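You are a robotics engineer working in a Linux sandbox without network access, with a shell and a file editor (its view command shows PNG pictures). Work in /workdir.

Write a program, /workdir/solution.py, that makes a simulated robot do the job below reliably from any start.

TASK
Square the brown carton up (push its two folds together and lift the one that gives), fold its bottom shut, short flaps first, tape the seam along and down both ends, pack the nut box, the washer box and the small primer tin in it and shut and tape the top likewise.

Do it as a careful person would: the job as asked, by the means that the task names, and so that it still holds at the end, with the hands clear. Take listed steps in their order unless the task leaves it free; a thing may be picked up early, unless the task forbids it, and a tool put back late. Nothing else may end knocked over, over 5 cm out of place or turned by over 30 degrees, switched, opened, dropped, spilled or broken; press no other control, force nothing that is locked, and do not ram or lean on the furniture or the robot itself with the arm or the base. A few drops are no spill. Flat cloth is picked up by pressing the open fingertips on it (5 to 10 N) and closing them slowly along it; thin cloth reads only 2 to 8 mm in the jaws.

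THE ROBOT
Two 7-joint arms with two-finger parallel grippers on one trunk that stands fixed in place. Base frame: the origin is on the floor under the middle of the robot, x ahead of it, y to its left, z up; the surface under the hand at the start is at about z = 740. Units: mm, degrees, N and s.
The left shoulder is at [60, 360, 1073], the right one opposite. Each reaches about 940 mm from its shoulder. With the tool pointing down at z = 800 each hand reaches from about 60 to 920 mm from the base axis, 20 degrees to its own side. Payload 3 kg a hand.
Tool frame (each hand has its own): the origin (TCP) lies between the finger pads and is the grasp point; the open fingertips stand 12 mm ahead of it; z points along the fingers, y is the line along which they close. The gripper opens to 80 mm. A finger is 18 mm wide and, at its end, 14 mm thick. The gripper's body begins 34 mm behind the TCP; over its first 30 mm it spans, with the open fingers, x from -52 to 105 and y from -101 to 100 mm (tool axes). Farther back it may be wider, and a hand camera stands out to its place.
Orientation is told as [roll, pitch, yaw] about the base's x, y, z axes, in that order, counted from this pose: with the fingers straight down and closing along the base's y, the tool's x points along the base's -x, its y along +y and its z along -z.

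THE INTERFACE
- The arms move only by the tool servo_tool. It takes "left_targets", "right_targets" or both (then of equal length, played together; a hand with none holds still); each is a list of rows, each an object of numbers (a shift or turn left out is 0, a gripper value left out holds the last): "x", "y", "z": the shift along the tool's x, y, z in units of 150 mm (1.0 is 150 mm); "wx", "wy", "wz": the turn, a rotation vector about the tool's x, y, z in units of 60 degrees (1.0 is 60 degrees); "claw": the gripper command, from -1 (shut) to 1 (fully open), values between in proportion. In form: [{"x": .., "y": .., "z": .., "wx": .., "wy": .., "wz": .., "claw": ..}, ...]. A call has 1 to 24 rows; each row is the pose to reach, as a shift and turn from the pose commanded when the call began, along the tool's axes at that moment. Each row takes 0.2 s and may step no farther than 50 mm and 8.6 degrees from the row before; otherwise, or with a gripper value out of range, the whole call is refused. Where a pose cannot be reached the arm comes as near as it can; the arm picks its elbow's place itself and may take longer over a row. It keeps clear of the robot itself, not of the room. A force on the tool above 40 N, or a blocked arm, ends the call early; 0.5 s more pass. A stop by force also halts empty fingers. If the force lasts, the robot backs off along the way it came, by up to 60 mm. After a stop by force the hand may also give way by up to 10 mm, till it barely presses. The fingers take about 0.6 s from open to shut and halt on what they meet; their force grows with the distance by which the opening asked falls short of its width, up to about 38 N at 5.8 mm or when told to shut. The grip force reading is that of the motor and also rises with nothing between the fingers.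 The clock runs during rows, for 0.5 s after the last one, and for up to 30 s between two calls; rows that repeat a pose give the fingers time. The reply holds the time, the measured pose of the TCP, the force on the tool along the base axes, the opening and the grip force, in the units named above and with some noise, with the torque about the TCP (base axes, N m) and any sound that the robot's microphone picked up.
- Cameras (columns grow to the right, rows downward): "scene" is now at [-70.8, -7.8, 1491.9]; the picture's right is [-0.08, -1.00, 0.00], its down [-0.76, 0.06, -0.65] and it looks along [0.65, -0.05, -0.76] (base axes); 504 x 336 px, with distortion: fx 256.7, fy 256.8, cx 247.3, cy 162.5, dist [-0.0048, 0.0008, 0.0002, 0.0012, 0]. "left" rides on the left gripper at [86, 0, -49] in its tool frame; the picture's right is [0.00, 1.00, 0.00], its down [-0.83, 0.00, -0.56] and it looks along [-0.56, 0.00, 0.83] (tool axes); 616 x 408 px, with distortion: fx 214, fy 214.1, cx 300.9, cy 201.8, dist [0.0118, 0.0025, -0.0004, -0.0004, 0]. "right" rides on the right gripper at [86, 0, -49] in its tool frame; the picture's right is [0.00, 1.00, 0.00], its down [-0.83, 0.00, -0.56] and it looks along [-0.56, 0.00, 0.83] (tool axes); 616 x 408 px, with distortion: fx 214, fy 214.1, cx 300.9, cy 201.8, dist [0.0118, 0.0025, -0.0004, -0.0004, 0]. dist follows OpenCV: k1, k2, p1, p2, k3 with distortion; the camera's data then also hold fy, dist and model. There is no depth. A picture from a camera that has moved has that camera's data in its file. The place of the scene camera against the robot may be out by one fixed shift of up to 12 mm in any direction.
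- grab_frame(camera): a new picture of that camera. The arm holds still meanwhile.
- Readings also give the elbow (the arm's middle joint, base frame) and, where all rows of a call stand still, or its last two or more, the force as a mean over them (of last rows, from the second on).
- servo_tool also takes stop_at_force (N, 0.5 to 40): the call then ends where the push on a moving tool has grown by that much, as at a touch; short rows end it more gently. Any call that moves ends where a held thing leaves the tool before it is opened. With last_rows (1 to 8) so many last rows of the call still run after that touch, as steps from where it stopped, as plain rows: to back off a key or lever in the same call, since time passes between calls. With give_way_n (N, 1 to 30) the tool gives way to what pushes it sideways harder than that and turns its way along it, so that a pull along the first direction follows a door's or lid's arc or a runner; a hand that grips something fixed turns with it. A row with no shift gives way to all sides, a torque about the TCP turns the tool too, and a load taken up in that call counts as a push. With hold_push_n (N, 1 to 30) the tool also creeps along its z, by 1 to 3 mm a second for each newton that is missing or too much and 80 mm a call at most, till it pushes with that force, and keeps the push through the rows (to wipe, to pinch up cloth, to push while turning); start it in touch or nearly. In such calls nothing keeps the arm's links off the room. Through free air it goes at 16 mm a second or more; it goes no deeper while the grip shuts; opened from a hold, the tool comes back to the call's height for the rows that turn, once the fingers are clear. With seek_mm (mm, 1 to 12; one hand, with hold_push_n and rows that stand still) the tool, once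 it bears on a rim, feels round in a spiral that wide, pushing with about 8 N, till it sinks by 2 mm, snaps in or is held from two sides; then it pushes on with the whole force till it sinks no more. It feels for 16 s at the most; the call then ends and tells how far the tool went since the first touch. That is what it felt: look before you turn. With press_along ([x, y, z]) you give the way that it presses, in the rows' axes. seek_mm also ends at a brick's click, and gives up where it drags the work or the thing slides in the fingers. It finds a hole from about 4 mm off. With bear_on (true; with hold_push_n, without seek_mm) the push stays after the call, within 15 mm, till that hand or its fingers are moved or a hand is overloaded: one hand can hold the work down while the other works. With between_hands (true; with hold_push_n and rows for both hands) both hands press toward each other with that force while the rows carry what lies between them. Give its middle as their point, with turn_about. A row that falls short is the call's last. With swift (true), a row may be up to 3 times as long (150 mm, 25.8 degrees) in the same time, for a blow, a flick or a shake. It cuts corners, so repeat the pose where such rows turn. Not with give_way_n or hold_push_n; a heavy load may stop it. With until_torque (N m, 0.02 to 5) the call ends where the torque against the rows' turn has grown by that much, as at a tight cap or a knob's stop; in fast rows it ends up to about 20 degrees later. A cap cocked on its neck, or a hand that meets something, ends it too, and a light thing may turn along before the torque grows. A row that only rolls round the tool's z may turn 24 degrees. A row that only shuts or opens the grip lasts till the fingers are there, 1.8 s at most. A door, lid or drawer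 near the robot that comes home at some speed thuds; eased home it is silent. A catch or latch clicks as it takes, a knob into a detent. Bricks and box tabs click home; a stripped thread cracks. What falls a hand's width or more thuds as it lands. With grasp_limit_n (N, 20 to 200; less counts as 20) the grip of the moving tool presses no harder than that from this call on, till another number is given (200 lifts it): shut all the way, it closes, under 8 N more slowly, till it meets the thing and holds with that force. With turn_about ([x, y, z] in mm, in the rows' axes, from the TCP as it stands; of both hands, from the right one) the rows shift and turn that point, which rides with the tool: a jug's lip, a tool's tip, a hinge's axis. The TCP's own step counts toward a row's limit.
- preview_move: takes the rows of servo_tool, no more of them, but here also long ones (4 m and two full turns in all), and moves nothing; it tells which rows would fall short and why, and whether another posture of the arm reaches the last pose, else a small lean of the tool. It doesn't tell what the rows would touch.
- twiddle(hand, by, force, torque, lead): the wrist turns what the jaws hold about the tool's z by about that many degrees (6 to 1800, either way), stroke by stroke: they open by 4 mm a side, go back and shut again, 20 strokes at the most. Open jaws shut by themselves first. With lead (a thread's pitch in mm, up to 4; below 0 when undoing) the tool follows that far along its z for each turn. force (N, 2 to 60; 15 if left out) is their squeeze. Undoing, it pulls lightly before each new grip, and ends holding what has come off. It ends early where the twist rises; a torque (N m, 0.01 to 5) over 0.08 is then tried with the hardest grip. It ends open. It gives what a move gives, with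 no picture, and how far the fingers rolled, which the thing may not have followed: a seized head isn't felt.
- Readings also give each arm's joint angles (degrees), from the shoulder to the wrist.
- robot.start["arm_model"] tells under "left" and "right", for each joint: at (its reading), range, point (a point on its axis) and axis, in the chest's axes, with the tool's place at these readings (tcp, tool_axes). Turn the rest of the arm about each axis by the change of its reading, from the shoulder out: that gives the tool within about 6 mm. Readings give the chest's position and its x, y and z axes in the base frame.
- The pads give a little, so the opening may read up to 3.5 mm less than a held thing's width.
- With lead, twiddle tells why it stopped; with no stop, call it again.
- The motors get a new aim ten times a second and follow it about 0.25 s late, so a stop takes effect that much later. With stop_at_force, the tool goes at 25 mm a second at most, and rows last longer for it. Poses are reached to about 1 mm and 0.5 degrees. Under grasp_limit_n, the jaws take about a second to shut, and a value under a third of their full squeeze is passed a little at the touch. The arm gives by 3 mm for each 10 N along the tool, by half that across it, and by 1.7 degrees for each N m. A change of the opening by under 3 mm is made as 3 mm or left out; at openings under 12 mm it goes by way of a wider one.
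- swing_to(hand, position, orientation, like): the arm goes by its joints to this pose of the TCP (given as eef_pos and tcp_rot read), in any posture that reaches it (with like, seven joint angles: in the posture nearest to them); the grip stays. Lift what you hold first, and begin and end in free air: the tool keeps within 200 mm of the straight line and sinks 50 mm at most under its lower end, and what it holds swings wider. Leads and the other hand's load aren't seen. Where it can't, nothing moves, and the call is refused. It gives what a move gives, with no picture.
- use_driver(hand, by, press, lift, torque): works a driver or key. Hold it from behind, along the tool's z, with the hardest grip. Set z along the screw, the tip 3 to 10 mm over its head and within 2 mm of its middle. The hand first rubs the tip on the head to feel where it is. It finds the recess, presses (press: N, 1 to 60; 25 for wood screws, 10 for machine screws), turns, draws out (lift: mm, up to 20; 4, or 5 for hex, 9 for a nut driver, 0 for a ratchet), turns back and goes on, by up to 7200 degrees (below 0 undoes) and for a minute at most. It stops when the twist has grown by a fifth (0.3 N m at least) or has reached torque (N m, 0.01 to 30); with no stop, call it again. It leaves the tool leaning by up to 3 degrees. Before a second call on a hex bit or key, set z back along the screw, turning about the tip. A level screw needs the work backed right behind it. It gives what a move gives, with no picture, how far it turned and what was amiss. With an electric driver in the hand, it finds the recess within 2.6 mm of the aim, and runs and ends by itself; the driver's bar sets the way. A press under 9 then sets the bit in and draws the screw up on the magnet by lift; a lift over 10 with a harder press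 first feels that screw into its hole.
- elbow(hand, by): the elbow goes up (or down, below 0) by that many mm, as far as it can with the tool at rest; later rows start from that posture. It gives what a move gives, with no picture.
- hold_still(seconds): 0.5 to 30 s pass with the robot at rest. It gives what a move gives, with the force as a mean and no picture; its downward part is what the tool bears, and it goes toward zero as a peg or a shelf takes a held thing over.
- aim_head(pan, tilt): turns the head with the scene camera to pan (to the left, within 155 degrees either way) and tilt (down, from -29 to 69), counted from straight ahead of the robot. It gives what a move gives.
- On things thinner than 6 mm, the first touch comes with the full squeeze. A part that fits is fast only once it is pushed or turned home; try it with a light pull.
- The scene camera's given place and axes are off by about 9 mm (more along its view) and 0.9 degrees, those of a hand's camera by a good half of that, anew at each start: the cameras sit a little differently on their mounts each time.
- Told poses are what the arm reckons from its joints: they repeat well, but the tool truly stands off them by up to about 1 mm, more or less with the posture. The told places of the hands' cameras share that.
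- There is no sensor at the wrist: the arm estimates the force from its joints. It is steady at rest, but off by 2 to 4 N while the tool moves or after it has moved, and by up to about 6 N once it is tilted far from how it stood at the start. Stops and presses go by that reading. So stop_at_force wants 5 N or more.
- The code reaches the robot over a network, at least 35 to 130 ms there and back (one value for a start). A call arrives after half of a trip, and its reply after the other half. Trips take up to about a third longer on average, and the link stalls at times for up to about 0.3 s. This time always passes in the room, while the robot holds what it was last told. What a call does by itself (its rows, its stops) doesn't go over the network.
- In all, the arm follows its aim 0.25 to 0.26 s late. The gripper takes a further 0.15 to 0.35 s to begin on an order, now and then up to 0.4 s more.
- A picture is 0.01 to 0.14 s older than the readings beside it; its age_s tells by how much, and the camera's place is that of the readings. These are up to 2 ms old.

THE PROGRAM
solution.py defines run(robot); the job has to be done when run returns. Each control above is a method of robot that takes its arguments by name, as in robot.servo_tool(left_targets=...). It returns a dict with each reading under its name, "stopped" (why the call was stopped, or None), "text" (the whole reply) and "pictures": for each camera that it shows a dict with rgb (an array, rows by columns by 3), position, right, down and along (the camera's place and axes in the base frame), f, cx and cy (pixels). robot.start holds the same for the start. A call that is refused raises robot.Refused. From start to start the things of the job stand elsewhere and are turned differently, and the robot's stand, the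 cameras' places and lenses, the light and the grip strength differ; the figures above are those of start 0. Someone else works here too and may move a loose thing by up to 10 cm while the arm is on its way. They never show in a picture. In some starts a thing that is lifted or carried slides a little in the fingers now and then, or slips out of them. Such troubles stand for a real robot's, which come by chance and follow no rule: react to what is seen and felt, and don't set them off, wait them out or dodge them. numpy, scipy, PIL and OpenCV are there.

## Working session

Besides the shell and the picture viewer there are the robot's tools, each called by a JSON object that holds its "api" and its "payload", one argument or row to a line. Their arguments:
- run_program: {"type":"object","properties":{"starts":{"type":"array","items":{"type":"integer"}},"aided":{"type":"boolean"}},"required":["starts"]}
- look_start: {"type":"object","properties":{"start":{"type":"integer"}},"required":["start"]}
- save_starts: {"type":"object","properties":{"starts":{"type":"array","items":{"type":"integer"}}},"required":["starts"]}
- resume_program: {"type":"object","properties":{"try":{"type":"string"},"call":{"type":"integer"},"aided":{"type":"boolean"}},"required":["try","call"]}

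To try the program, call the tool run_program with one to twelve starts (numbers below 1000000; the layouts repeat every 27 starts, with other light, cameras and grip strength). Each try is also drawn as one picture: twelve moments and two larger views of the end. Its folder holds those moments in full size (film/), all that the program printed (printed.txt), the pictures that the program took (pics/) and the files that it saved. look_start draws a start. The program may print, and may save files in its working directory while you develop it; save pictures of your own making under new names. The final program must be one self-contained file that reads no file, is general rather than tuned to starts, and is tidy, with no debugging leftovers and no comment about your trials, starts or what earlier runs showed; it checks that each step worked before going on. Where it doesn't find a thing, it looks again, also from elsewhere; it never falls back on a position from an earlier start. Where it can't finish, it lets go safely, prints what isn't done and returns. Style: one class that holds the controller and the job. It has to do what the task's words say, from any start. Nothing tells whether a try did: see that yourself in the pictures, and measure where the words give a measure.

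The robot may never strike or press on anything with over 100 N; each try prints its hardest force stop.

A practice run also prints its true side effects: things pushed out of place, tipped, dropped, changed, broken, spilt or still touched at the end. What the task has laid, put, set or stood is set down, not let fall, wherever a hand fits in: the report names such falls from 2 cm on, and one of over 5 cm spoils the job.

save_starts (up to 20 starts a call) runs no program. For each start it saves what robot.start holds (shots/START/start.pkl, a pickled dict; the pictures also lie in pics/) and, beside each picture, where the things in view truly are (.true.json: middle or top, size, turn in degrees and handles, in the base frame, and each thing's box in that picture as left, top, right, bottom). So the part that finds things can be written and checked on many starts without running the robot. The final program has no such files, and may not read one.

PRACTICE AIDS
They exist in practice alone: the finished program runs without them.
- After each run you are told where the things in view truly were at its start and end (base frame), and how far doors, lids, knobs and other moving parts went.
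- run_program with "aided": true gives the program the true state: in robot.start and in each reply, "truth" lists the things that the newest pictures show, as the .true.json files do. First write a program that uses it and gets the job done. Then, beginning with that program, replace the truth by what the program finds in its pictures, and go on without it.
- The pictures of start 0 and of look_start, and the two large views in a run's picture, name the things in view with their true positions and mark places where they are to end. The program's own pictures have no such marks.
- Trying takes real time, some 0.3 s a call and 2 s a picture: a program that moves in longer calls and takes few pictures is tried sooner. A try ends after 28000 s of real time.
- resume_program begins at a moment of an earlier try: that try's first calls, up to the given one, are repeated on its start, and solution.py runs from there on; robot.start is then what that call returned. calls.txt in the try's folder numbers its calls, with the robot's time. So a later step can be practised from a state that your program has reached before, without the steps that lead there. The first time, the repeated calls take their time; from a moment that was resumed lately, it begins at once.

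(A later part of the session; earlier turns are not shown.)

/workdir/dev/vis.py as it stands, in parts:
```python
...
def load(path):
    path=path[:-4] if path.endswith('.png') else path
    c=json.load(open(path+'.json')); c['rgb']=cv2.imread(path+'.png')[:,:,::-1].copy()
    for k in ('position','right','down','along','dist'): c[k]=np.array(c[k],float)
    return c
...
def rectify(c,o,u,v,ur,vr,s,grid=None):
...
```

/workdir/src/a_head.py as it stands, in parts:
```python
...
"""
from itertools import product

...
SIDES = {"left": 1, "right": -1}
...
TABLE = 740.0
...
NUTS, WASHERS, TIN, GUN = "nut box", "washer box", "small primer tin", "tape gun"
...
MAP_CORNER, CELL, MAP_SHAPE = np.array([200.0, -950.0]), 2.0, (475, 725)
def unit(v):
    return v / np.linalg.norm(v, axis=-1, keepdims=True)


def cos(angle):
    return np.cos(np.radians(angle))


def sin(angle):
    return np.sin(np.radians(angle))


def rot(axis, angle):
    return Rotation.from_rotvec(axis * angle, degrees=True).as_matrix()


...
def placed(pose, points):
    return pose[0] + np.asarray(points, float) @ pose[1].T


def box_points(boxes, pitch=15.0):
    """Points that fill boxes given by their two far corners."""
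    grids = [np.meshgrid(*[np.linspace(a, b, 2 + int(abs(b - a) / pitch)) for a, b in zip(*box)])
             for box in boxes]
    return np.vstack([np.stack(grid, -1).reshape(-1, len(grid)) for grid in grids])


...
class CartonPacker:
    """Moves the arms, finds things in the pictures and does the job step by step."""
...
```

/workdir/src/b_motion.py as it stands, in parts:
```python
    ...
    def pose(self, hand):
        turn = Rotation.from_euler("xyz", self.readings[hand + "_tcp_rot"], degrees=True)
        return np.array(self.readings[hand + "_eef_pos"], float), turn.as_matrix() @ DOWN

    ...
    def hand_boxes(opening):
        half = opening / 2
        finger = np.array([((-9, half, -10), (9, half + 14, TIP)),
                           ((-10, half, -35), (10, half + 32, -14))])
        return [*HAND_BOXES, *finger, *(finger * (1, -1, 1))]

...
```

{"api": "run_program", "payload": {
  "starts": [0],
  "aided": true
}}

```text
start 0: the program ran to its end; ended at 14 s after 12 calls; force stops 0; side effects: none; picture: runs/053_start0/film.png
truly, at the start (base frame, mm): brown carton middle [551.0, -152.0, 742.0], turned -61.0 degrees; nut box middle [725.0, 138.0, 759.0], turned -68.0 degrees; brown carton inside top [512.0, -174.0, 828.0], turned -61.0 degrees; washer box middle [551.0, 178.0, 756.0], turned 109.0 degrees; small primer tin middle [459.0, 99.0, 760.0], turned 52.0 degrees; brown carton back bottom flap middle [551.0, -346.0, 752.0], turned to 0.0 degrees (shut 90.0, open 0.0); brown carton front bottom flap middle [469.0, -198.0, 742.0], turned to 0.0 degrees (shut 90.0, open 0.0); brown carton left bottom flap middle [455.0, -165.0, 749.0], turned to 0.0 degrees (shut 90.0, open 0.0); brown carton back wall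 middle [633.0, -301.0, 752.0], turned to 178.0 degrees (shut 90.0, open 0.0); brown carton left top flap middle [612.0, -78.0, 749.0], turned to 0.0 degrees (shut 90.0, open 0.0); brown carton left wall middle [534.0, -121.0, 749.0], turned to 2.0 degrees (shut 90.0, open 0.0); brown carton front top flap middle [633.0, -107.0, 742.0], turned to 0.0 degrees (shut 90.0, open 0.0); brown carton back top flap middle [715.0, -255.0, 752.0], turned to 0.0 degrees (shut 90.0, open 0.0)
truly, at the end (base frame, mm): nut box middle [725.0, 138.0, 759.0], turned -68.0 degrees; brown carton inside top [512.0, -174.0, 828.0], turned -61.0 degrees; washer box middle [551.0, 178.0, 756.0], turned 109.0 degrees; small primer tin middle [459.0, 99.0, 760.0], turned 52.0 degrees; brown carton back bottom flap middle [551.0, -346.0, 752.0], turned to 0.0 degrees (shut 90.0, open 0.0); brown carton back wall middle [633.0, -301.0, 752.0], turned to 178.0 degrees (shut 90.0, open 0.0); red tape gun middle [757.0, -648.0, 769.0], turned -14.0 degrees; brown carton left top flap middle [612.0, -78.0, 749.0], turned to 0.0 degrees (shut 90.0, open 0.0); brown carton back top flap middle [715.0, -255.0, 752.0], turned to 0.0 degrees (shut 90.0, open 0.0); brown carton front top flap middle [633.0, -107.0, 742.0], turned to 0.0 degrees (shut 90.0, open 0.0); brown carton front bottom flap middle [469.0, -198.0, 742.0], turned to 0.0 degrees (shut 90.0, open 0.0); brown carton left wall middle [534.0, -121.0, 749.0], turned to 2.0 degrees (shut 90.0, open 0.0); brown carton left bottom flap middle [455.0, -165.0, 749.0], turned to 0.0 degrees (shut 90.0, open 0.0)
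truly, parts that move: brown carton back bottom flap turns from 90 (shut) to 0 (open) degrees: 0 at the start, 0 to 0 on the way, 0 at the end; brown carton front bottom flap turns from 90 (shut) to 0 (open) degrees: 0 at the start, 0 to 0 on the way, 0 at the end; brown carton left bottom flap turns from 90 (shut) to 0 (open) degrees: 0 at the start, 0 to 0 on the way, 0 at the end; brown carton back wall turns from 90 (shut) to 0 (open) degrees: 178 at the start, 178 to 178 on the way, 178 at the end; brown carton left top flap turns from 90 (shut) to 0 (open) degrees: 0 at the start, 0 to 0 on the way, 0 at the end; brown carton left wall turns from 90 (shut) to 0 (open) degrees: 2 at the start, 2 to 2 on the way, 2 at the end; brown carton front top flap turns from 90 (shut) to 0 (open) degrees: 0 at the start, 0 to 0 on the way, 0 at the end; brown carton back top flap turns from 90 (shut) to 0 (open) degrees: 0 at the start, 0 to 0 on the way, 0 at the end
3.5 [array([-0.6,  0. ,  0.6]), array([-0.4, -0.3, -0.5])]
6.1 [array([-0.1, -0.1, -0.2]), array([-0.2,  0.1,  0.6])]
11.7 [array([ 0.5, -0.3,  0.1]), array([-0.1, -0.2,  0.1])]
14.1 [array([-0.6,  0.4,  0.1]), array([-0.1, -0.3, -0.3])]
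```

{"api": "run_program", "payload": {
  "starts": [12,19,26,6,17],
  "aided": true
}}

```text
start 12: the program ran to its end; ended at 15 s after 12 calls; force stops 0; side effects: none; picture: runs/054_start12/film.png
truly, at the start (base frame, mm): nut box middle [540.0, 126.0, 759.0], turned -112.0 degrees; brown carton inside top [651.0, -181.0, 828.0], turned -137.0 degrees; washer box middle [722.0, 37.0, 756.0], turned -117.0 degrees; small primer tin middle [614.0, 237.0, 760.0], turned 70.0 degrees; brown carton back bottom flap middle [493.0, -260.0, 752.0], turned to 0.0 degrees (shut 90.0, open 0.0); brown carton back wall middle [557.0, -329.0, 752.0], turned to 178.0 degrees (shut 90.0, open 0.0); brown carton right bottom flap middle [470.0, -287.0, 745.0], turned to -0.0 degrees (shut 90.0, open 0.0); brown carton front bottom flap middle [617.0, -145.0, 742.0], turned to 0.0 degrees (shut 90.0, open 0.0); brown carton back top flap middle [621.0, -398.0, 752.0], turned to 0.0 degrees (shut 90.0, open 0.0); brown carton left bottom flap middle [646.0, -124.0, 749.0], turned to 0.0 degrees (shut 90.0, open 0.0); brown carton left wall middle [707.0, -190.0, 749.0], turned to 2.0 degrees (shut 90.0, open 0.0); brown carton front top flap middle [745.0, -282.0, 742.0], turned to 0.0 degrees (shut 90.0, open 0.0); brown carton left top flap middle [768.0, -256.0, 749.0], turned to 0.0 degrees (shut 90.0, open 0.0)
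truly, at the end (base frame, mm): nut box middle [540.0, 126.0, 759.0], turned -112.0 degrees; brown carton inside top [651.0, -181.0, 828.0], turned -137.0 degrees; washer box middle [722.0, 37.0, 756.0], turned -117.0 degrees; small primer tin middle [614.0, 237.0, 760.0], turned 70.0 degrees; brown carton back top flap middle [621.0, -398.0, 752.0], turned to 0.0 degrees (shut 90.0, open 0.0); red tape gun middle [674.0, -627.0, 769.0], turned -7.0 degrees; brown carton back wall middle [557.0, -329.0, 752.0], turned to 178.0 degrees (shut 90.0, open 0.0); brown carton back bottom flap middle [493.0, -260.0, 752.0], turned to 0.0 degrees (shut 90.0, open 0.0); brown carton left top flap middle [768.0, -256.0, 749.0], turned to 0.0 degrees (shut 90.0, open 0.0); brown carton left bottom flap middle [646.0, -124.0, 749.0], turned to 0.0 degrees (shut 90.0, open 0.0); brown carton left wall middle [707.0, -190.0, 749.0], turned to 2.0 degrees (shut 90.0, open 0.0); brown carton front bottom flap middle [617.0, -145.0, 742.0], turned to 0.0 degrees (shut 90.0, open 0.0)
truly, parts that move: brown carton back bottom flap turns from 90 (shut) to 0 (open) degrees: 0 at the start, 0 to 0 on the way, 0 at the end; brown carton back wall turns from 90 (shut) to 0 (open) degrees: 178 at the start, 178 to 178 on the way, 178 at the end; brown carton right bottom flap turns from 90 (shut) to 0 (open) degrees: -0 at the start, -0 to -0 on the way, -0 at the end; brown carton front bottom flap turns from 90 (shut) to 0 (open) degrees: 0 at the start, 0 to 0 on the way, 0 at the end; brown carton back top flap turns from 90 (shut) to 0 (open) degrees: 0 at the start, 0 to 0 on the way, 0 at the end; brown carton left bottom flap turns from 90 (shut) to 0 (open) degrees: 0 at the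 start, 0 to 0 on the way, 0 at the end; brown carton left wall turns from 90 (shut) to 0 (open) degrees: 2 at the start, 2 to 2 on the way, 2 at the end; brown carton front top flap turns from 90 (shut) to 0 (open) degrees: 0 at the start, 0 to 0 on the way, 0 at the end
3.5 [array([ 0.2, -0.1,  0.4]), array([ 0. ,  0.1, -0.3])]
6.2 [array([-0.3,  0. , -0.3]), array([0. , 0.4, 0.2])]
11.9 [array([ 0.1,  0.2, -0.5]), array([ 0.3, -0.2, -0.3])]
14.3 [array([-0.5, -0.4, -0.1]), array([-0.1, -0.6,  0.3])]

start 19: the program ran to its end; ended at 14 s after 12 calls; force stops 0; side effects: none; picture: runs/054_start19/film.png
truly, at the start (base frame, mm): brown carton middle [657.0, -100.0, 742.0], turned -87.0 degrees; nut box middle [849.0, 208.0, 759.0], turned -55.0 degrees; brown carton inside top [612.0, -102.0, 828.0], turned -87.0 degrees; washer box middle [744.0, 196.0, 756.0], turned 83.0 degrees; small primer tin middle [648.0, 152.0, 760.0], turned -53.0 degrees; brown carton back bottom flap middle [572.0, -274.0, 752.0], turned to 0.0 degrees (shut 90.0, open 0.0); brown carton back wall middle [666.0, -269.0, 752.0], turned to 178.0 degrees (shut 90.0, open 0.0); brown carton front bottom flap middle [563.0, -105.0, 742.0], turned to 0.0 degrees (shut 90.0, open 0.0); brown carton left bottom flap middle [565.0, -69.0, 749.0], turned to 0.0 degrees (shut 90.0, open 0.0); brown carton left wall middle [655.0, -64.0, 749.0], turned to 2.0 degrees (shut 90.0, open 0.0); brown carton back top flap middle [760.0, -264.0, 752.0], turned to 0.0 degrees (shut 90.0, open 0.0); brown carton front top flap middle [751.0, -94.0, 742.0], turned to 0.0 degrees (shut 90.0, open 0.0); brown carton left top flap middle [745.0, -60.0, 749.0], turned to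 0.0 degrees (shut 90.0, open 0.0)
truly, at the end (base frame, mm): brown carton middle [657.0, -100.0, 742.0], turned -87.0 degrees; nut box middle [849.0, 208.0, 759.0], turned -55.0 degrees; brown carton inside top [612.0, -102.0, 828.0], turned -87.0 degrees; washer box middle [744.0, 196.0, 756.0], turned 83.0 degrees; small primer tin middle [648.0, 152.0, 760.0], turned -53.0 degrees; brown carton right bottom flap middle [578.0, -309.0, 745.0], turned to -0.0 degrees (shut 90.0, open 0.0); red tape gun middle [762.0, -585.0, 769.0], turned 24.0 degrees; brown carton back bottom flap middle [572.0, -274.0, 752.0], turned to 0.0 degrees (shut 90.0, open 0.0); brown carton right wall middle [668.0, -304.0, 745.0], turned to 2.0 degrees (shut 90.0, open 0.0); brown carton back wall middle [666.0, -269.0, 752.0], turned to 178.0 degrees (shut 90.0, open 0.0); brown carton left bottom flap middle [565.0, -69.0, 749.0], turned to 0.0 degrees (shut 90.0, open 0.0); brown carton left wall middle [655.0, -64.0, 749.0], turned to 2.0 degrees (shut 90.0, open 0.0); brown carton right top flap middle [758.0, -299.0, 745.0], turned to -0.0 degrees (shut 90.0, open 0.0); brown carton back top flap middle [760.0, -264.0, 752.0], turned to 0.0 degrees (shut 90.0, open 0.0); brown carton front bottom flap middle [563.0, -105.0, 742.0], turned to 0.0 degrees (shut 90.0, open 0.0); brown carton left top flap middle [745.0, -60.0, 749.0], turned to 0.0 degrees (shut 90.0, open 0.0)
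truly, parts that move: brown carton back bottom flap turns from 90 (shut) to 0 (open) degrees: 0 at the start, 0 to 0 on the way, 0 at the end; brown carton back wall turns from 90 (shut) to 0 (open) degrees: 178 at the start, 178 to 178 on the way, 178 at the end; brown carton front bottom flap turns from 90 (shut) to 0 (open) degrees: 0 at the start, 0 to 0 on the way, 0 at the end; brown carton left bottom flap turns from 90 (shut) to 0 (open) degrees: 0 at the start, 0 to 0 on the way, 0 at the end; brown carton left wall turns from 90 (shut) to 0 (open) degrees: 2 at the start, 2 to 2 on the way, 2 at the end; brown carton back top flap turns from 90 (shut) to 0 (open) degrees: 0 at the start, 0 to 0 on the way, 0 at the end; brown carton front top flap turns from 90 (shut) to 0 (open) degrees: 0 at the start, 0 to 0 on the way, 0 at the end; brown carton left top flap turns from 90 (shut) to 0 (open) degrees: 0 at the start, 0 to 0 on the way, 0 at the end
3.5 [array([ 0.2, -0.7,  0.7]), array([-0.7, -0.2, -0.6])]
6.1 [array([-0.3, -1.1,  0. ]), array([-0.2,  0. ,  0.3])]
11.7 [array([ 0.3, -0.2, -0.5]), array([-0.4,  0.1,  0.1])]
14.1 [array([-0.4, -0.2,  0.1]), array([-0.4, -0.5,  0. ])]

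start 26: the program ran to its end; ended at 15 s after 12 calls; force stops 0; side effects: none; picture: runs/054_start26/film.png
truly, at the start (base frame, mm): brown carton middle [624.0, -239.0, 742.0], turned -108.0 degrees; nut box middle [594.0, 92.0, 759.0], turned 67.0 degrees; brown carton inside top [581.0, -225.0, 828.0], turned -108.0 degrees; washer box middle [849.0, -66.0, 756.0], turned 1.0 degrees; small primer tin middle [648.0, -56.0, 760.0], turned 69.0 degrees; brown carton back bottom flap middle [482.0, -371.0, 752.0], turned to 0.0 degrees (shut 90.0, open 0.0); brown carton back wall middle [571.0, -401.0, 752.0], turned to 178.0 degrees (shut 90.0, open 0.0); brown carton right bottom flap middle [474.0, -406.0, 745.0], turned to -0.0 degrees (shut 90.0, open 0.0); brown carton back top flap middle [660.0, -430.0, 752.0], turned to 0.0 degrees (shut 90.0, open 0.0); brown carton front bottom flap middle [535.0, -210.0, 742.0], turned to 0.0 degrees (shut 90.0, open 0.0); brown carton left bottom flap middle [549.0, -178.0, 749.0], turned to 0.0 degrees (shut 90.0, open 0.0); brown carton left wall middle [635.0, -206.0, 749.0], turned to 2.0 degrees (shut 90.0, open 0.0); brown carton front top flap middle [713.0, -269.0, 742.0], turned to 0.0 degrees (shut 90.0, open 0.0); brown carton left top flap middle [720.0, -234.0, 749.0], turned to 0.0 degrees (shut 90.0, open 0.0); red tape gun middle [641.0, -684.0, 769.0], turned 3.0 degrees
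truly, at the end (base frame, mm): nut box middle [594.0, 92.0, 759.0], turned 67.0 degrees; brown carton inside top [581.0, -225.0, 828.0], turned -108.0 degrees; washer box middle [849.0, -66.0, 756.0], turned 1.0 degrees; small primer tin middle [648.0, -56.0, 760.0], turned 69.0 degrees; brown carton back wall middle [571.0, -401.0, 752.0], turned to 178.0 degrees (shut 90.0, open 0.0); brown carton back top flap middle [660.0, -430.0, 752.0], turned to 0.0 degrees (shut 90.0, open 0.0); brown carton back bottom flap middle [482.0, -371.0, 752.0], turned to 0.0 degrees (shut 90.0, open 0.0); red tape gun middle [641.0, -684.0, 769.0], turned 3.0 degrees; brown carton front bottom flap middle [535.0, -210.0, 742.0], turned to 0.0 degrees (shut 90.0, open 0.0); brown carton left wall middle [635.0, -206.0, 749.0], turned to 2.0 degrees (shut 90.0, open 0.0); brown carton left top flap middle [720.0, -234.0, 749.0], turned to 0.0 degrees (shut 90.0, open 0.0); brown carton left bottom flap middle [549.0, -178.0, 749.0], turned to 0.0 degrees (shut 90.0, open 0.0); carton leaflet middle [959.0, -407.0, 873.0], turned -101.0 degrees
truly, parts that move: brown carton back bottom flap turns from 90 (shut) to 0 (open) degrees: 0 at the start, 0 to 0 on the way, 0 at the end; brown carton back wall turns from 90 (shut) to 0 (open) degrees: 178 at the start, 178 to 178 on the way, 178 at the end; brown carton right bottom flap turns from 90 (shut) to 0 (open) degrees: -0 at the start, -0 to -0 on the way, -0 at the end; brown carton back top flap turns from 90 (shut) to 0 (open) degrees: 0 at the start, 0 to 0 on the way, 0 at the end; brown carton front bottom flap turns from 90 (shut) to 0 (open) degrees: 0 at the start, 0 to 0 on the way, 0 at the end; brown carton left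 bottom flap turns from 90 (shut) to 0 (open) degrees: 0 at the start, 0 to 0 on the way, 0 at the end; brown carton left wall turns from 90 (shut) to 0 (open) degrees: 2 at the start, 2 to 2 on the way, 2 at the end; brown carton front top flap turns from 90 (shut) to 0 (open) degrees: 0 at the start, 0 to 0 on the way, 0 at the end
3.5 [array([ 0.2, -0.2,  0.7]), array([-0.5,  0.4, -0.7])]
6.3 [array([-0.5, -0.6,  0. ]), array([0.2, 0.7, 0.4])]
12.2 [array([ 0.2,  0.4, -0.6]), array([ 0.2,  0.5, -0.5])]
14.9 [array([0.1, 0.3, 0.5]), array([-0.7, -0.4, -0.3])]

start 6: the program ran to its end; ended at 14 s after 12 calls; force stops 0; side effects: none; picture: runs/054_start6/film.png
truly, at the start (base frame, mm): brown carton middle [597.0, -196.0, 742.0], turned -75.0 degrees; nut box middle [475.0, 95.0, 759.0], turned -86.0 degrees; brown carton inside top [554.0, -207.0, 828.0], turned -75.0 degrees; washer box middle [745.0, 122.0, 756.0], turned 1.0 degrees; small primer tin middle [546.0, 265.0, 760.0], turned 28.0 degrees; brown carton back bottom flap middle [550.0, -384.0, 752.0], turned to 0.0 degrees (shut 90.0, open 0.0); brown carton back wall middle [641.0, -360.0, 752.0], turned to 178.0 degrees (shut 90.0, open 0.0); brown carton front bottom flap middle [507.0, -220.0, 742.0], turned to 0.0 degrees (shut 90.0, open 0.0); brown carton back top flap middle [732.0, -336.0, 752.0], turned to 0.0 degrees (shut 90.0, open 0.0); brown carton left bottom flap middle [501.0, -185.0, 749.0], turned to 0.0 degrees (shut 90.0, open 0.0); brown carton left wall middle [588.0, -162.0, 749.0], turned to 2.0 degrees (shut 90.0, open 0.0); red tape gun middle [599.0, -646.0, 769.0], turned 1.0 degrees; brown carton front top flap middle [688.0, -171.0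, 742.0], turned to 0.0 degrees (shut 90.0, open 0.0); brown carton left top flap middle [675.0, -139.0, 749.0], turned to 0.0 degrees (shut 90.0, open 0.0)
truly, at the end (base frame, mm): nut box middle [475.0, 95.0, 759.0], turned -86.0 degrees; brown carton inside top [554.0, -207.0, 828.0], turned -75.0 degrees; washer box middle [745.0, 122.0, 756.0], turned 1.0 degrees; small primer tin middle [546.0, 265.0, 760.0], turned 28.0 degrees; brown carton back bottom flap middle [550.0, -384.0, 752.0], turned to 0.0 degrees (shut 90.0, open 0.0); red tape gun middle [599.0, -646.0, 769.0], turned 1.0 degrees; brown carton back wall middle [641.0, -360.0, 752.0], turned to 178.0 degrees (shut 90.0, open 0.0); brown carton back top flap middle [732.0, -336.0, 752.0], turned to 0.0 degrees (shut 90.0, open 0.0); brown carton front bottom flap middle [507.0, -220.0, 742.0], turned to 0.0 degrees (shut 90.0, open 0.0); brown carton left bottom flap middle [501.0, -185.0, 749.0], turned to 0.0 degrees (shut 90.0, open 0.0); brown carton left wall middle [588.0, -162.0, 749.0], turned to 2.0 degrees (shut 90.0, open 0.0); brown carton left top flap middle [675.0, -139.0, 749.0], turned to 0.0 degrees (shut 90.0, open 0.0)
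truly, parts that move: brown carton back bottom flap turns from 90 (shut) to 0 (open) degrees: 0 at the start, 0 to 0 on the way, 0 at the end; brown carton back wall turns from 90 (shut) to 0 (open) degrees: 178 at the start, 178 to 178 on the way, 178 at the end; brown carton front bottom flap turns from 90 (shut) to 0 (open) degrees: 0 at the start, 0 to 0 on the way, 0 at the end; brown carton back top flap turns from 90 (shut) to 0 (open) degrees: 0 at the start, 0 to 0 on the way, 0 at the end; brown carton left bottom flap turns from 90 (shut) to 0 (open) degrees: 0 at the start, 0 to 0 on the way, 0 at the end; brown carton left wall turns from 90 (shut) to 0 (open) degrees: 2 at the start, 2 to 2 on the way, 2 at the end; brown carton front top flap turns from 90 (shut) to 0 (open) degrees: 0 at the start, 0 to 0 on the way, 0 at the end; brown carton left top flap turns from 90 (shut) to 0 (open) degrees: 0 at the start, 0 to 0 on the way, 0 at the end
3.5 [array([-0.1, -0.4, -0.3]), array([-0.3, -0.3, -0.3])]
6.1 [array([-0.6,  0.2, -0.3]), array([ 0. , -0.1, -0.1])]
11.7 [array([-0.4, -0.5,  0.4]), array([ 0.1,  0.3, -0.5])]
14.2 [array([-0.6,  0.5,  0.1]), array([ 0.2, -0.4,  0.1])]

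start 17: the program ran to its end; ended at 15 s after 12 calls; force stops 0; side effects: none; picture: runs/054_start17/film.png
truly, at the start (base frame, mm): brown carton middle [695.0, -223.0, 742.0], turned -71.0 degrees; nut box middle [660.0, -29.0, 759.0], turned 12.0 degrees; brown carton inside top [653.0, -237.0, 828.0], turned -71.0 degrees; washer box middle [635.0, 115.0, 756.0], turned -147.0 degrees; small primer tin middle [848.0, 74.0, 760.0], turned -175.0 degrees; brown carton front bottom flap middle [606.0, -253.0, 742.0], turned to 0.0 degrees (shut 90.0, open 0.0); brown carton left bottom flap middle [598.0, -218.0, 749.0], turned to 0.0 degrees (shut 90.0, open 0.0); brown carton back bottom flap middle [660.0, -414.0, 752.0], turned to 0.0 degrees (shut 90.0, open 0.0); brown carton left wall middle [684.0, -190.0, 749.0], turned to 2.0 degrees (shut 90.0, open 0.0); brown carton back wall middle [749.0, -384.0, 752.0], turned to 178.0 degrees (shut 90.0, open 0.0); brown carton left top flap middle [769.0, -161.0, 749.0], turned to 0.0 degrees (shut 90.0, open 0.0); brown carton front top flap middle [784.0, -193.0, 742.0], turned to 0.0 degrees (shut 90.0, open 0.0); brown carton back top flap middle [838.0, -354.0, 752.0], turned to 0.0 degrees (shut 90.0, open 0.0)
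truly, at the end (base frame, mm): nut box middle [660.0, -29.0, 759.0], turned 12.0 degrees; brown carton inside top [653.0, -237.0, 828.0], turned -71.0 degrees; washer box middle [635.0, 115.0, 756.0], turned -147.0 degrees; small primer tin middle [848.0, 74.0, 760.0], turned -175.0 degrees; brown carton back bottom flap middle [660.0, -414.0, 752.0], turned to 0.0 degrees (shut 90.0, open 0.0); brown carton back wall middle [749.0, -384.0, 752.0], turned to 178.0 degrees (shut 90.0, open 0.0); red tape gun middle [778.0, -624.0, 769.0], turned -5.0 degrees; brown carton front bottom flap middle [606.0, -253.0, 742.0], turned to 0.0 degrees (shut 90.0, open 0.0); brown carton left bottom flap middle [598.0, -218.0, 749.0], turned to 0.0 degrees (shut 90.0, open 0.0); brown carton back top flap middle [838.0, -354.0, 752.0], turned to 0.0 degrees (shut 90.0, open 0.0); brown carton left wall middle [684.0, -190.0, 749.0], turned to 2.0 degrees (shut 90.0, open 0.0)
truly, parts that move: brown carton front bottom flap turns from 90 (shut) to 0 (open) degrees: 0 at the start, 0 to 0 on the way, 0 at the end; brown carton left bottom flap turns from 90 (shut) to 0 (open) degrees: 0 at the start, 0 to 0 on the way, 0 at the end; brown carton back bottom flap turns from 90 (shut) to 0 (open) degrees: 0 at the start, 0 to 0 on the way, 0 at the end; brown carton left wall turns from 90 (shut) to 0 (open) degrees: 2 at the start, 2 to 2 on the way, 2 at the end; brown carton back wall turns from 90 (shut) to 0 (open) degrees: 178 at the start, 178 to 178 on the way, 178 at the end; brown carton left top flap turns from 90 (shut) to 0 (open) degrees: 0 at the start, 0 to 0 on the way, 0 at the end; brown carton front top flap turns from 90 (shut) to 0 (open) degrees: 0 at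 the start, 0 to 0 on the way, 0 at the end; brown carton back top flap turns from 90 (shut) to 0 (open) degrees: 0 at the start, 0 to 0 on the way, 0 at the end
3.5 [array([-0.2,  0.5, -0.3]), array([-0.3, -0.5, -0.3])]
6.4 [array([-0.1, -0.3, -0.1]), array([ 0.2,  0.7, -0.3])]
12.1 [array([ 0.4, -0.1,  0.4]), array([ 0.4,  0.4, -0.2])]
14.6 [array([-0.2,  0.4,  0.3]), array([ 0.6, -0.4,  0.2])]
```

```bash
cd /workdir; ls runs/05[34]*/survey.pkl
cat > src/c_vision.py <<'E'
    # ------------------------------------------------------------------ pictures

    def look(self, hand):
        """A new picture by a hand's camera, with the boxes of the hands that may block it."""
        view = dict(self.robot.grab_frame(camera=hand)["pictures"][hand], hand=hand)
        view["image"] = np.log(np.float32(view["rgb"]) + 12)
        view["hands"] = [(self.pose(side), box) for side in SIDES
                         for box in self.hand_boxes(self.readings[side + "_opening"])]
        return view

    def camera(self, view):
        mount = self.mounts[view["hand"]]
        axes = np.column_stack([view["right"], view["down"], view["along"]])
        return view["position"] + axes @ mount[:3], axes @ rot(mount[3:], 1)

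    def project(self, view, points):
        origin, axes = self.camera(view)
        local = (points - origin) @ axes
        x, y = np.clip(local[:, :2] / np.maximum(local[:, 2:], 1), -3, 3).T
        square, (k1, k2, p1, p2, _) = x * x + y * y, view["dist"]
        scale = 1 + square * (k1 + k2 * square) + 2 * (p1 * y + p2 * x)
        return np.column_stack([view["cx"] + view["f"] * (x * scale + p2 * square),
                                view["cy"] + view["fy"] * (y * scale + p1 * square)])

    def visible(self, view, points, solids=()):
        """Which points lie in the picture with no hand or other solid before them."""
        origin, pixels = self.camera(view)[0], self.project(view, points)
        seen = np.all((pixels > 3) & (pixels < np.array(view["image"].shape[1::-1]) - 4), axis=1)
        for group, margin in ((view["hands"], 4), (solids, -0.3)):
            for (place, axes), box in group:
                bounds = np.sort(box, axis=0) + [[-margin], [margin]] - (origin - place) @ axes
                near, far = bounds[:, :, None] / (axes.T @ (points[seen] - origin).T + 1e-9)
                enter, leave = np.minimum(near, far).max(0), np.maximum(near, far).min(0)
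                seen[seen] = (enter < 0) | (enter > np.minimum(leave, 1))
        return seen

    def top_view(self, view, height):
        """The picture laid on the map at this height, and how sharply it shows each cell."""
        grid = np.indices(MAP_SHAPE).reshape(2, -1).T * CELL + MAP_CORNER
        points = np.column_stack([grid, np.full(len(grid), TABLE + height)])
        pixels = np.float32(self.project(view, points)).reshape(*MAP_SHAPE, 2)
        steepness = unit(self.camera(view)[0] - points)[:, 2]
        return (cv2.remap(view["image"], pixels, None, cv2.INTER_LINEAR),
                np.float32(self.visible(view, points) * steepness).reshape(MAP_SHAPE))

    def calibrate(self, views):
        """Find how the cameras truly sit, so that their views of the table's grain agree."""
        greys, masks, matches = [], [], []
        for view in views:
            image, sharpness = self.top_view(view, 0)
            grey = image.mean(2)
            greys.append(np.uint8(np.clip(128 + 500 * (grey - cv2.blur(grey, (13, 13))), 0, 255)))
            masks.append(cv2.erode(np.uint8(sharpness > 0.6), np.ones((25, 25))))
        for pair in combinations(range(len(views)), 2):
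            a, b = pair
            marks = cv2.goodFeaturesToTrack(greys[a], 200, 0.001, 14, mask=masks[a] & masks[b])
            if marks is None:
                continue
            found, kept, _ = cv2.calcOpticalFlowPyrLK(greys[a], greys[b], marks, None)
            back = cv2.calcOpticalFlowPyrLK(greys[b], greys[a], found, None)[0]
            good = (kept > 0) & (np.linalg.norm(back - marks, axis=2) < 0.3)
            rays = []
            for index, pixels in zip(pair, (marks[good], found[good])):
                origin, axes = self.camera(views[index])
                points = (MAP_CORNER + CELL * pixels[:, ::-1]) @ np.eye(2, 3) + TABLE * Z
                rays.append((views[index], (points - origin) @ axes))
            matches.append(rays)

        def on_table(view, rays):
            origin, axes = self.camera(view)
            rays = rays @ axes.T
            return origin[:2] + rays[:, :2] * (TABLE - origin[2]) / rays[:, 2:]

        def misses(mounts):
            self.mounts = dict(zip(SIDES, mounts.reshape(2, 6)))
            return np.concatenate([on_table(*a) - on_table(*b) for a, b in matches]).ravel()

        mounts = np.zeros(12)
        for scale in (4, 1.5, 0.6):
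            mounts = least_squares(misses, mounts, loss="cauchy", f_scale=scale).x
        return misses(mounts)

E
sed -i 's/from itertools import product/from itertools import combinations, product/' src/a_head.py
cat > dev/off.py <<'E'
"""offline helpers: build the class from src and feed it recorded views"""
import pickle, sys, glob, time, json, numpy as np, cv2
sys.path.insert(0,'/workdir/dev')
code=''.join(open(f).read() for f in sorted(glob.glob('/workdir/src/*.py')))
open('/tmp/built.py','w').write(code); sys.path.insert(0,'/tmp')
from built import *
np.set_printoptions(precision=2,suppress=True,linewidth=200)
class R: pass
def packer(s=0, cls=CartonPacker):
    r=R(); r.start=pickle.load(open(f'/workdir/shots/{s%27}/start.pkl','rb')); return cls(r)
def revive(p,v):
    p.readings=v['readings']; p.robot.grab_frame=lambda camera:{'pictures':{camera:v}}
    return CartonPacker.look(p,v['hand'])
def survey(path):
    s=int(path.split('start')[1].split('/')[0]); p=packer(s)
    views=[revive(p,v) for v in pickle.load(open(path,'rb'))]
    T={t['name']:t for v in views for t in v['truth']}
    return s,p,views,T
def rgb(im): return np.uint8(np.clip(np.exp(im)-12,0,255))
def save(path,ims,cols):
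    ims=list(ims)
    while len(ims)%cols: ims.append(ims[0]*0)
    W=np.vstack([np.hstack(ims[i:i+cols]) for i in range(0,len(ims),cols)])
    cv2.imwrite(path,W[:,:,::-1] if W.ndim==3 else W)
E
cat > /tmp/t1.py <<'E'
import sys; sys.path.insert(0,'/workdir/dev')
from off import *
out=[]
for path in sorted(glob.glob('/workdir/runs/05[34]*/survey.pkl')):
    s,p,views,T=survey(path); t=time.time(); m=p.calibrate(views)
    print(s,len(m),np.percentile(abs(m),[25,50,75]),p.mounts,round(time.time()-t,1))
    tv=[p.top_view(v,0) for v in views]; w=np.array([x[1] for x in tv])**12+1e-12
    out.append(rgb((np.array([x[0] for x in tv])*w[...,None]).sum(0)/w.sum(0)[...,None])[::-1,::-1])
save('/workdir/pics/a.png',out,2)
E
python3 /tmp/t1.py
```

```text
runs/053_start0/survey.pkl
runs/054_start12/survey.pkl
runs/054_start17/survey.pkl
runs/054_start19/survey.pkl
runs/054_start26/survey.pkl
runs/054_start6/survey.pkl
0 876 [0.19 0.42 2.39] {'left': array([-2.48,  1.78, -6.3 , -0.52, -0.17, -0.46]), 'right': array([ 2.45, -1.83,  7.75, -0.53, -0.04, -0.36])} 1.8
12 858 [0.09 0.25 1.98] {'left': array([ 5.  ,  2.15,  4.62,  0.47, -0.3 , -0.21]), 'right': array([ 2.  ,  1.9 , -4.74, -0.38,  0.29,  0.16])} 1.5
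17 724 [0.14 0.35 3.56] {'left': array([-1.1 , -3.44, -4.95,  0.4 , -0.09,  0.03]), 'right': array([-4.04,  0.13,  2.57,  0.25, -0.14,  0.38])} 1.6
19 578 [0.11 0.37 3.44] {'left': array([-0.75, -2.06,  6.36,  0.62, -0.46, -0.57]), 'right': array([ 3.86, -1.76, 10.9 , -0.16,  0.47,  0.22])} 1.6
26 836 [0.12 0.29 0.99] {'left': array([ 4.95, -2.99, -1.47,  0.04,  0.39, -0.13]), 'right': array([  0.33, -11.69,  12.6 ,   0.19,  -0.09,   0.01])} 1.4
6 818 [0.11 0.29 1.17] {'left': array([-1.63, -0.54,  6.68, -0.39,  0.17,  0.08]), 'right': array([ 5.82, -1.66, -7.29,  0.29,  0.45, -0.14])} 1.4
```

View /workdir/pics/a.png

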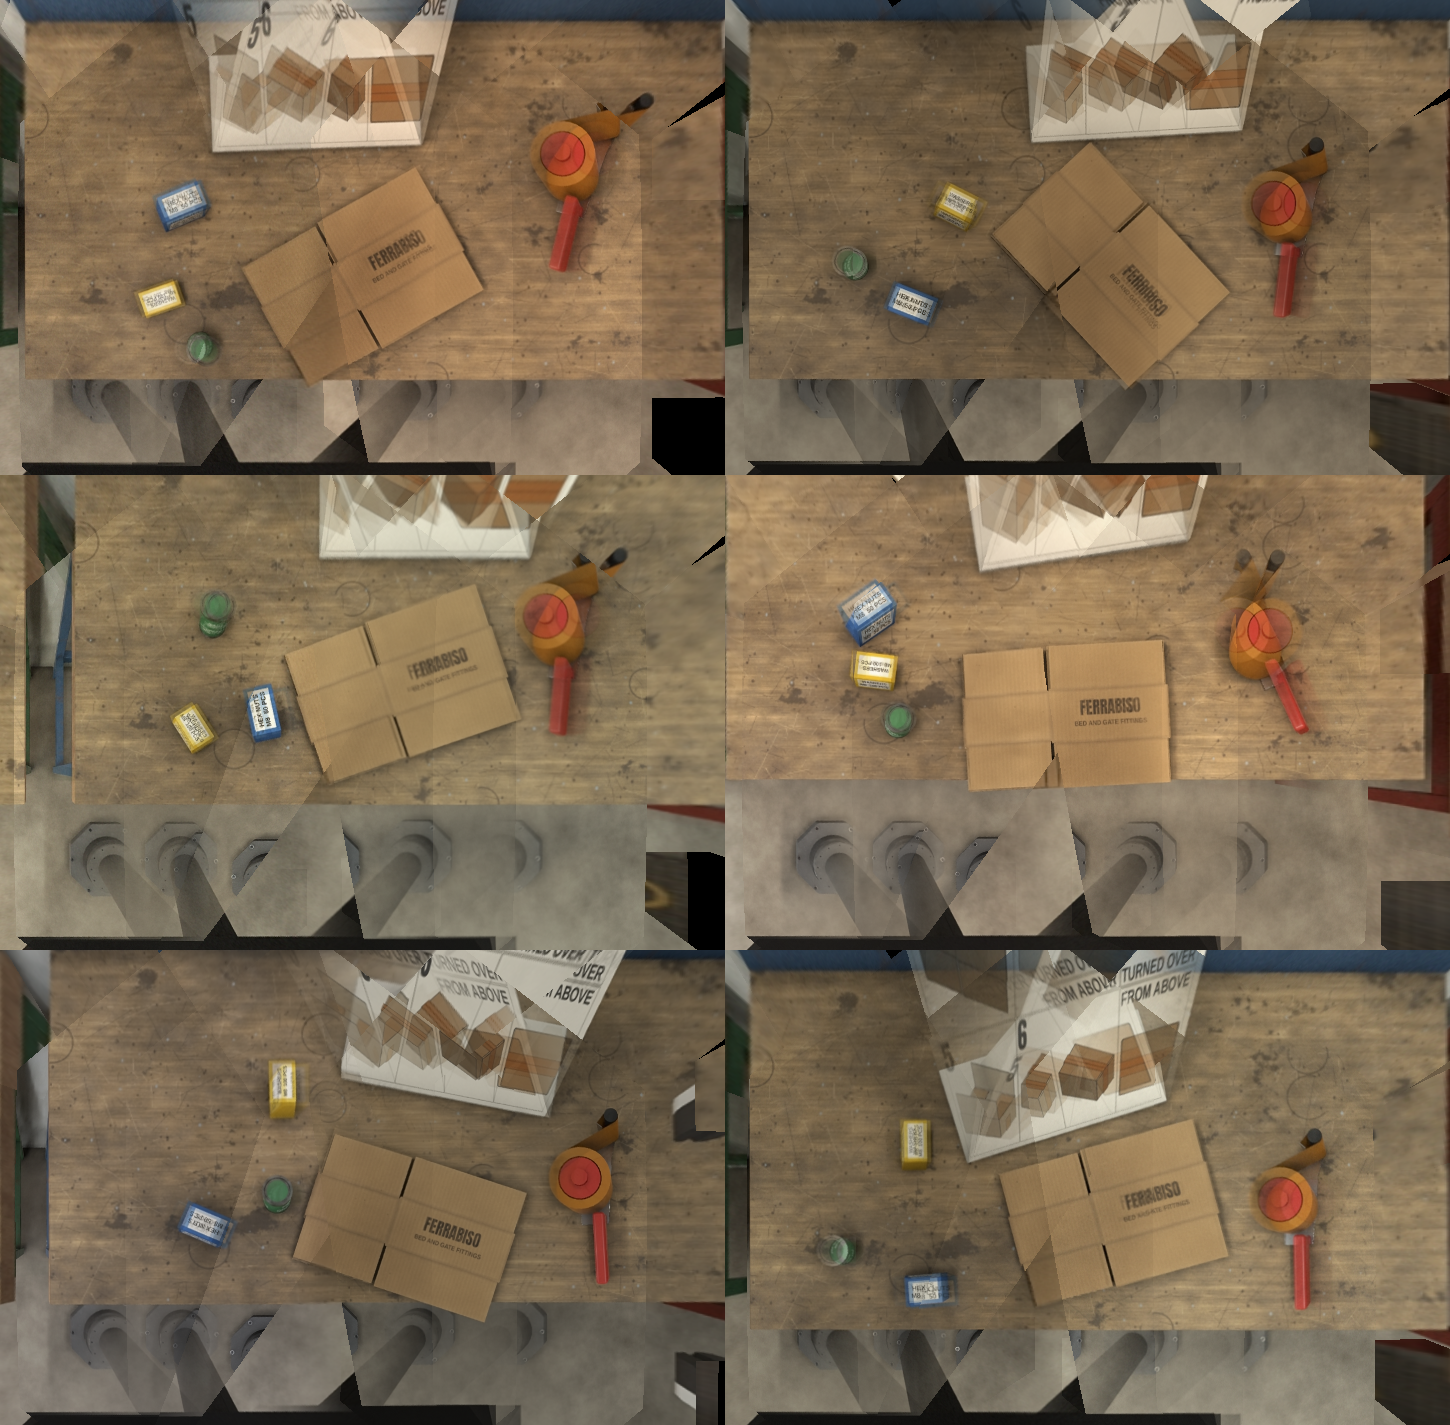

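```bash
cd /workdir; cat > /tmp/t2.py <<'E'
import sys; sys.path.insert(0,'/workdir/dev')
from off import *
import vis
def pose(t): return np.r_[t['centre'][:2],740.], rot(Z,t['yaw'])
def samp(p,v,P):
    ok=p.visible(v,P)
    if ok.mean()<0.3: return None
    px=np.float32(p.project(v,P[ok]))[None]; c=np.median(cv2.remap(v['image'],px,None,1)[0],0)
    return np.array([c[0]-c[1],c[1]-c[2],c.mean()])
ring=lambda c,r:np.array(c)+r*np.array([[cos(a),sin(a),0] for a in range(0,360,20)])
for path in sorted(glob.glob('/workdir/runs/05[34]*/survey.pkl')):
    s,p,views,T=survey(path); p.calibrate(views)
    tab=[samp(p,v,box_points([((560,v['position'][1]-300,740),(800,v['position'][1]+300,740))],20)) for v in views]
    print(s,'table',*[t for t in tab[0::2]],'|',*[t for t in tab[1::2]])
    for tag,name,P in (('blue',NUTS,box_points([((-38,23.5,38),(38,23.5,38)),((-38,-23.5,38),(38,-23.5,38))],4)),('white',NUTS,box_points([((-30,-17,38),(30,17,38))],3)),('yellow',WASHERS,box_points([((-34,21.5,32),(34,21.5,32)),((-34,-21.5,32),(34,-21.5,32))],4)),('green',TIN,ring((0,0,40),10)),('rim',TIN,ring((0,0,40),25)),('red',GUN,ring((37.5,9,55),25)),('orange',GUN,ring((37.5,9,53),46)),('card','brown carton',box_points([((-100,-100,10),(270,100,10))]))):
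        if name not in T: continue
        P=placed(pose(T[name]),P); o=np.argsort([np.linalg.norm(v['position']-P[0]) for v in views])
        r=[(c-tab[i]) for i in o if (c:=samp(p,views[i],P)) is not None][:2]
        print('  ',tag,*r,end='')
    print()
    if s==6:
        ims=[]
        for name,h,ur,vr,sc in (('brown carton',10,(-140,310),(-150,150),2.4),(GUN,53,(-170,170),(-80,80),1080/340)):
            o,A=pose(T[name]); v=dict(views[3 if name!=GUN else 1]); v['position'],ax=p.camera(v); v['right'],v['down'],v['along']=ax.T
            ims.append(vis.rectify(v,o+h*Z,A[:,0],A[:,1],ur,vr,sc,20)[:,:1080])
        vis.save('/workdir/pics/a.png',np.vstack(ims))
E
python3 /tmp/t2.py
```

```text
0 table [0.19 0.27 4.69] [0.2  0.28 4.73] [0.2  0.3  4.74] [0.19 0.27 4.86] | [0.25 0.3  4.8 ] [0.24 0.34 4.87] [0.26 0.35 4.82] [0.25 0.3  4.73]
   blue [-0.51 -0.6  -0.05] [-0.44 -0.52 -0.09]   white [-0.19 -0.21  0.7 ] [-0.16 -0.22  0.61]   yellow [0.01 0.57 0.26] [0.01 0.64 0.29]   green [-0.52  0.11 -0.25] [-0.55  0.12 -0.13]   rim [-0.1  -0.13 -0.09] [-0.11 -0.15 -0.2 ]   card [ 0.02  0.03 -0.  ] [ 0.04  0.06 -0.06]
12 table [0.17 0.27 4.59] [0.18 0.3  4.56] [0.19 0.29 4.61] [0.17 0.28 4.68] | [0.23 0.34 4.54] [0.21 0.34 4.72] [0.22 0.33 4.7 ] [0.23 0.32 4.74]
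   blue [-0.5  -0.63  0.04] [-0.49 -0.61 -0.04]   white [-0.13 -0.19  0.62] [-0.14 -0.2   0.77]   yellow [0.04 0.87 0.01] [0.02 0.63 0.26]   green [-0.49  0.05  0.08] [-0.44  0.04  0.06]   rim [-0.15 -0.19  0.29] [-0.13 -0.18  0.29]   card [0.01 0.03 0.01] [0.05 0.05 0.13]
17 table [0.15 0.27 4.74] [0.14 0.29 4.77] [0.14 0.27 4.88] [0.14 0.27 4.68] | [0.14 0.28 4.81] [0.16 0.34 4.87] [0.16 0.33 4.91] [0.14 0.27 4.91]
   blue [-0.52 -0.61 -0.08] [-0.42 -0.56 -0.23]   white [-0.14 -0.21  0.67] [-0.12 -0.23  0.51]   yellow [0.03 0.74 0.22] [0.05 0.79 0.15]   green [-0.53  0.11 -0.08] [-0.54  0.11 -0.06]   rim [-0.09 -0.17 -0.07] [-0.1  -0.15 -0.05]   card [0.   0.01 0.02] [0.04 0.09 0.13]
19 table [0.18 0.27 4.91] [0.2  0.28 4.8 ] [0.21 0.34 4.95] [0.18 0.28 4.9 ] | [0.21 0.31 4.85] [0.21 0.37 5.05] [0.22 0.34 4.9 ] [0.22 0.31 4.96]
   blue [-0.62 -0.67 -0.06] [-0.56 -0.63 -0.13]   white [-0.18 -0.22  0.69] [-0.19 -0.27  0.64]   yellow [0.01 0.82 0.2 ] [0.   0.7  0.23]   green [-0.56  0.11 -0.08] [-0.54  0.12 -0.11]   rim [-0.15 -0.17 -0.2 ] [-0.14 -0.18 -0.17]   card [0.01 0.02 0.04] [0.04 0.06 0.1 ]
26 table [0.14 0.18 4.71] [0.14 0.19 4.77] [0.15 0.22 4.76] [0.14 0.19 4.63] | [0.18 0.28 4.59] [0.18 0.29 4.7 ] [0.18 0.3  4.68] [0.17 0.25 4.62]
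   blue [-0.54 -0.6  -0.25] [-0.46 -0.6  -0.02]   white [-0.12 -0.16  0.51] [-0.15 -0.21  0.68]   yellow [0.02 0.69 0.15] [0.02 0.53 0.14]   green [-0.55  0.1  -0.16] [-0.47  0.08 -0.24]   rim [-0.12 -0.16 -0.18] [-0.13 -0.13 -0.08]   card [0.01 0.02 0.02] [0.01 0.07 0.14]
6 table [0.13 0.26 4.61] [0.15 0.27 4.57] [0.15 0.27 4.68] [0.15 0.25 4.63] | [0.16 0.28 4.79] [0.17 0.3  4.91] [0.18 0.31 4.89] [0.2  0.26 4.86]
   blue [-0.52 -0.61 -0.11] [-0.51 -0.62 -0.05]   white [-0.13 -0.17  0.57] [-0.14 -0.19  0.7 ]   yellow [0.03 0.8  0.16] [0.03 0.82 0.11]   green [-0.53  0.1  -0.04] [-0.32 -0.07  0.31]   rim [-0.12 -0.17 -0.05] [-0.13 -0.21  0.78]   card [ 0.    0.02 -0.01] [0.05 0.06 0.08]Traceback (most recent call last):
  File "/tmp/t2.py", line 24, in <module>
    o,A=pose(T[name]); v=dict(views[3 if name!=GUN else 1]); v['position'],ax=p.camera(v); v['right'],v['down'],v['along']=ax.T
             ~^^^^^^
KeyError: 'tape gun'
```

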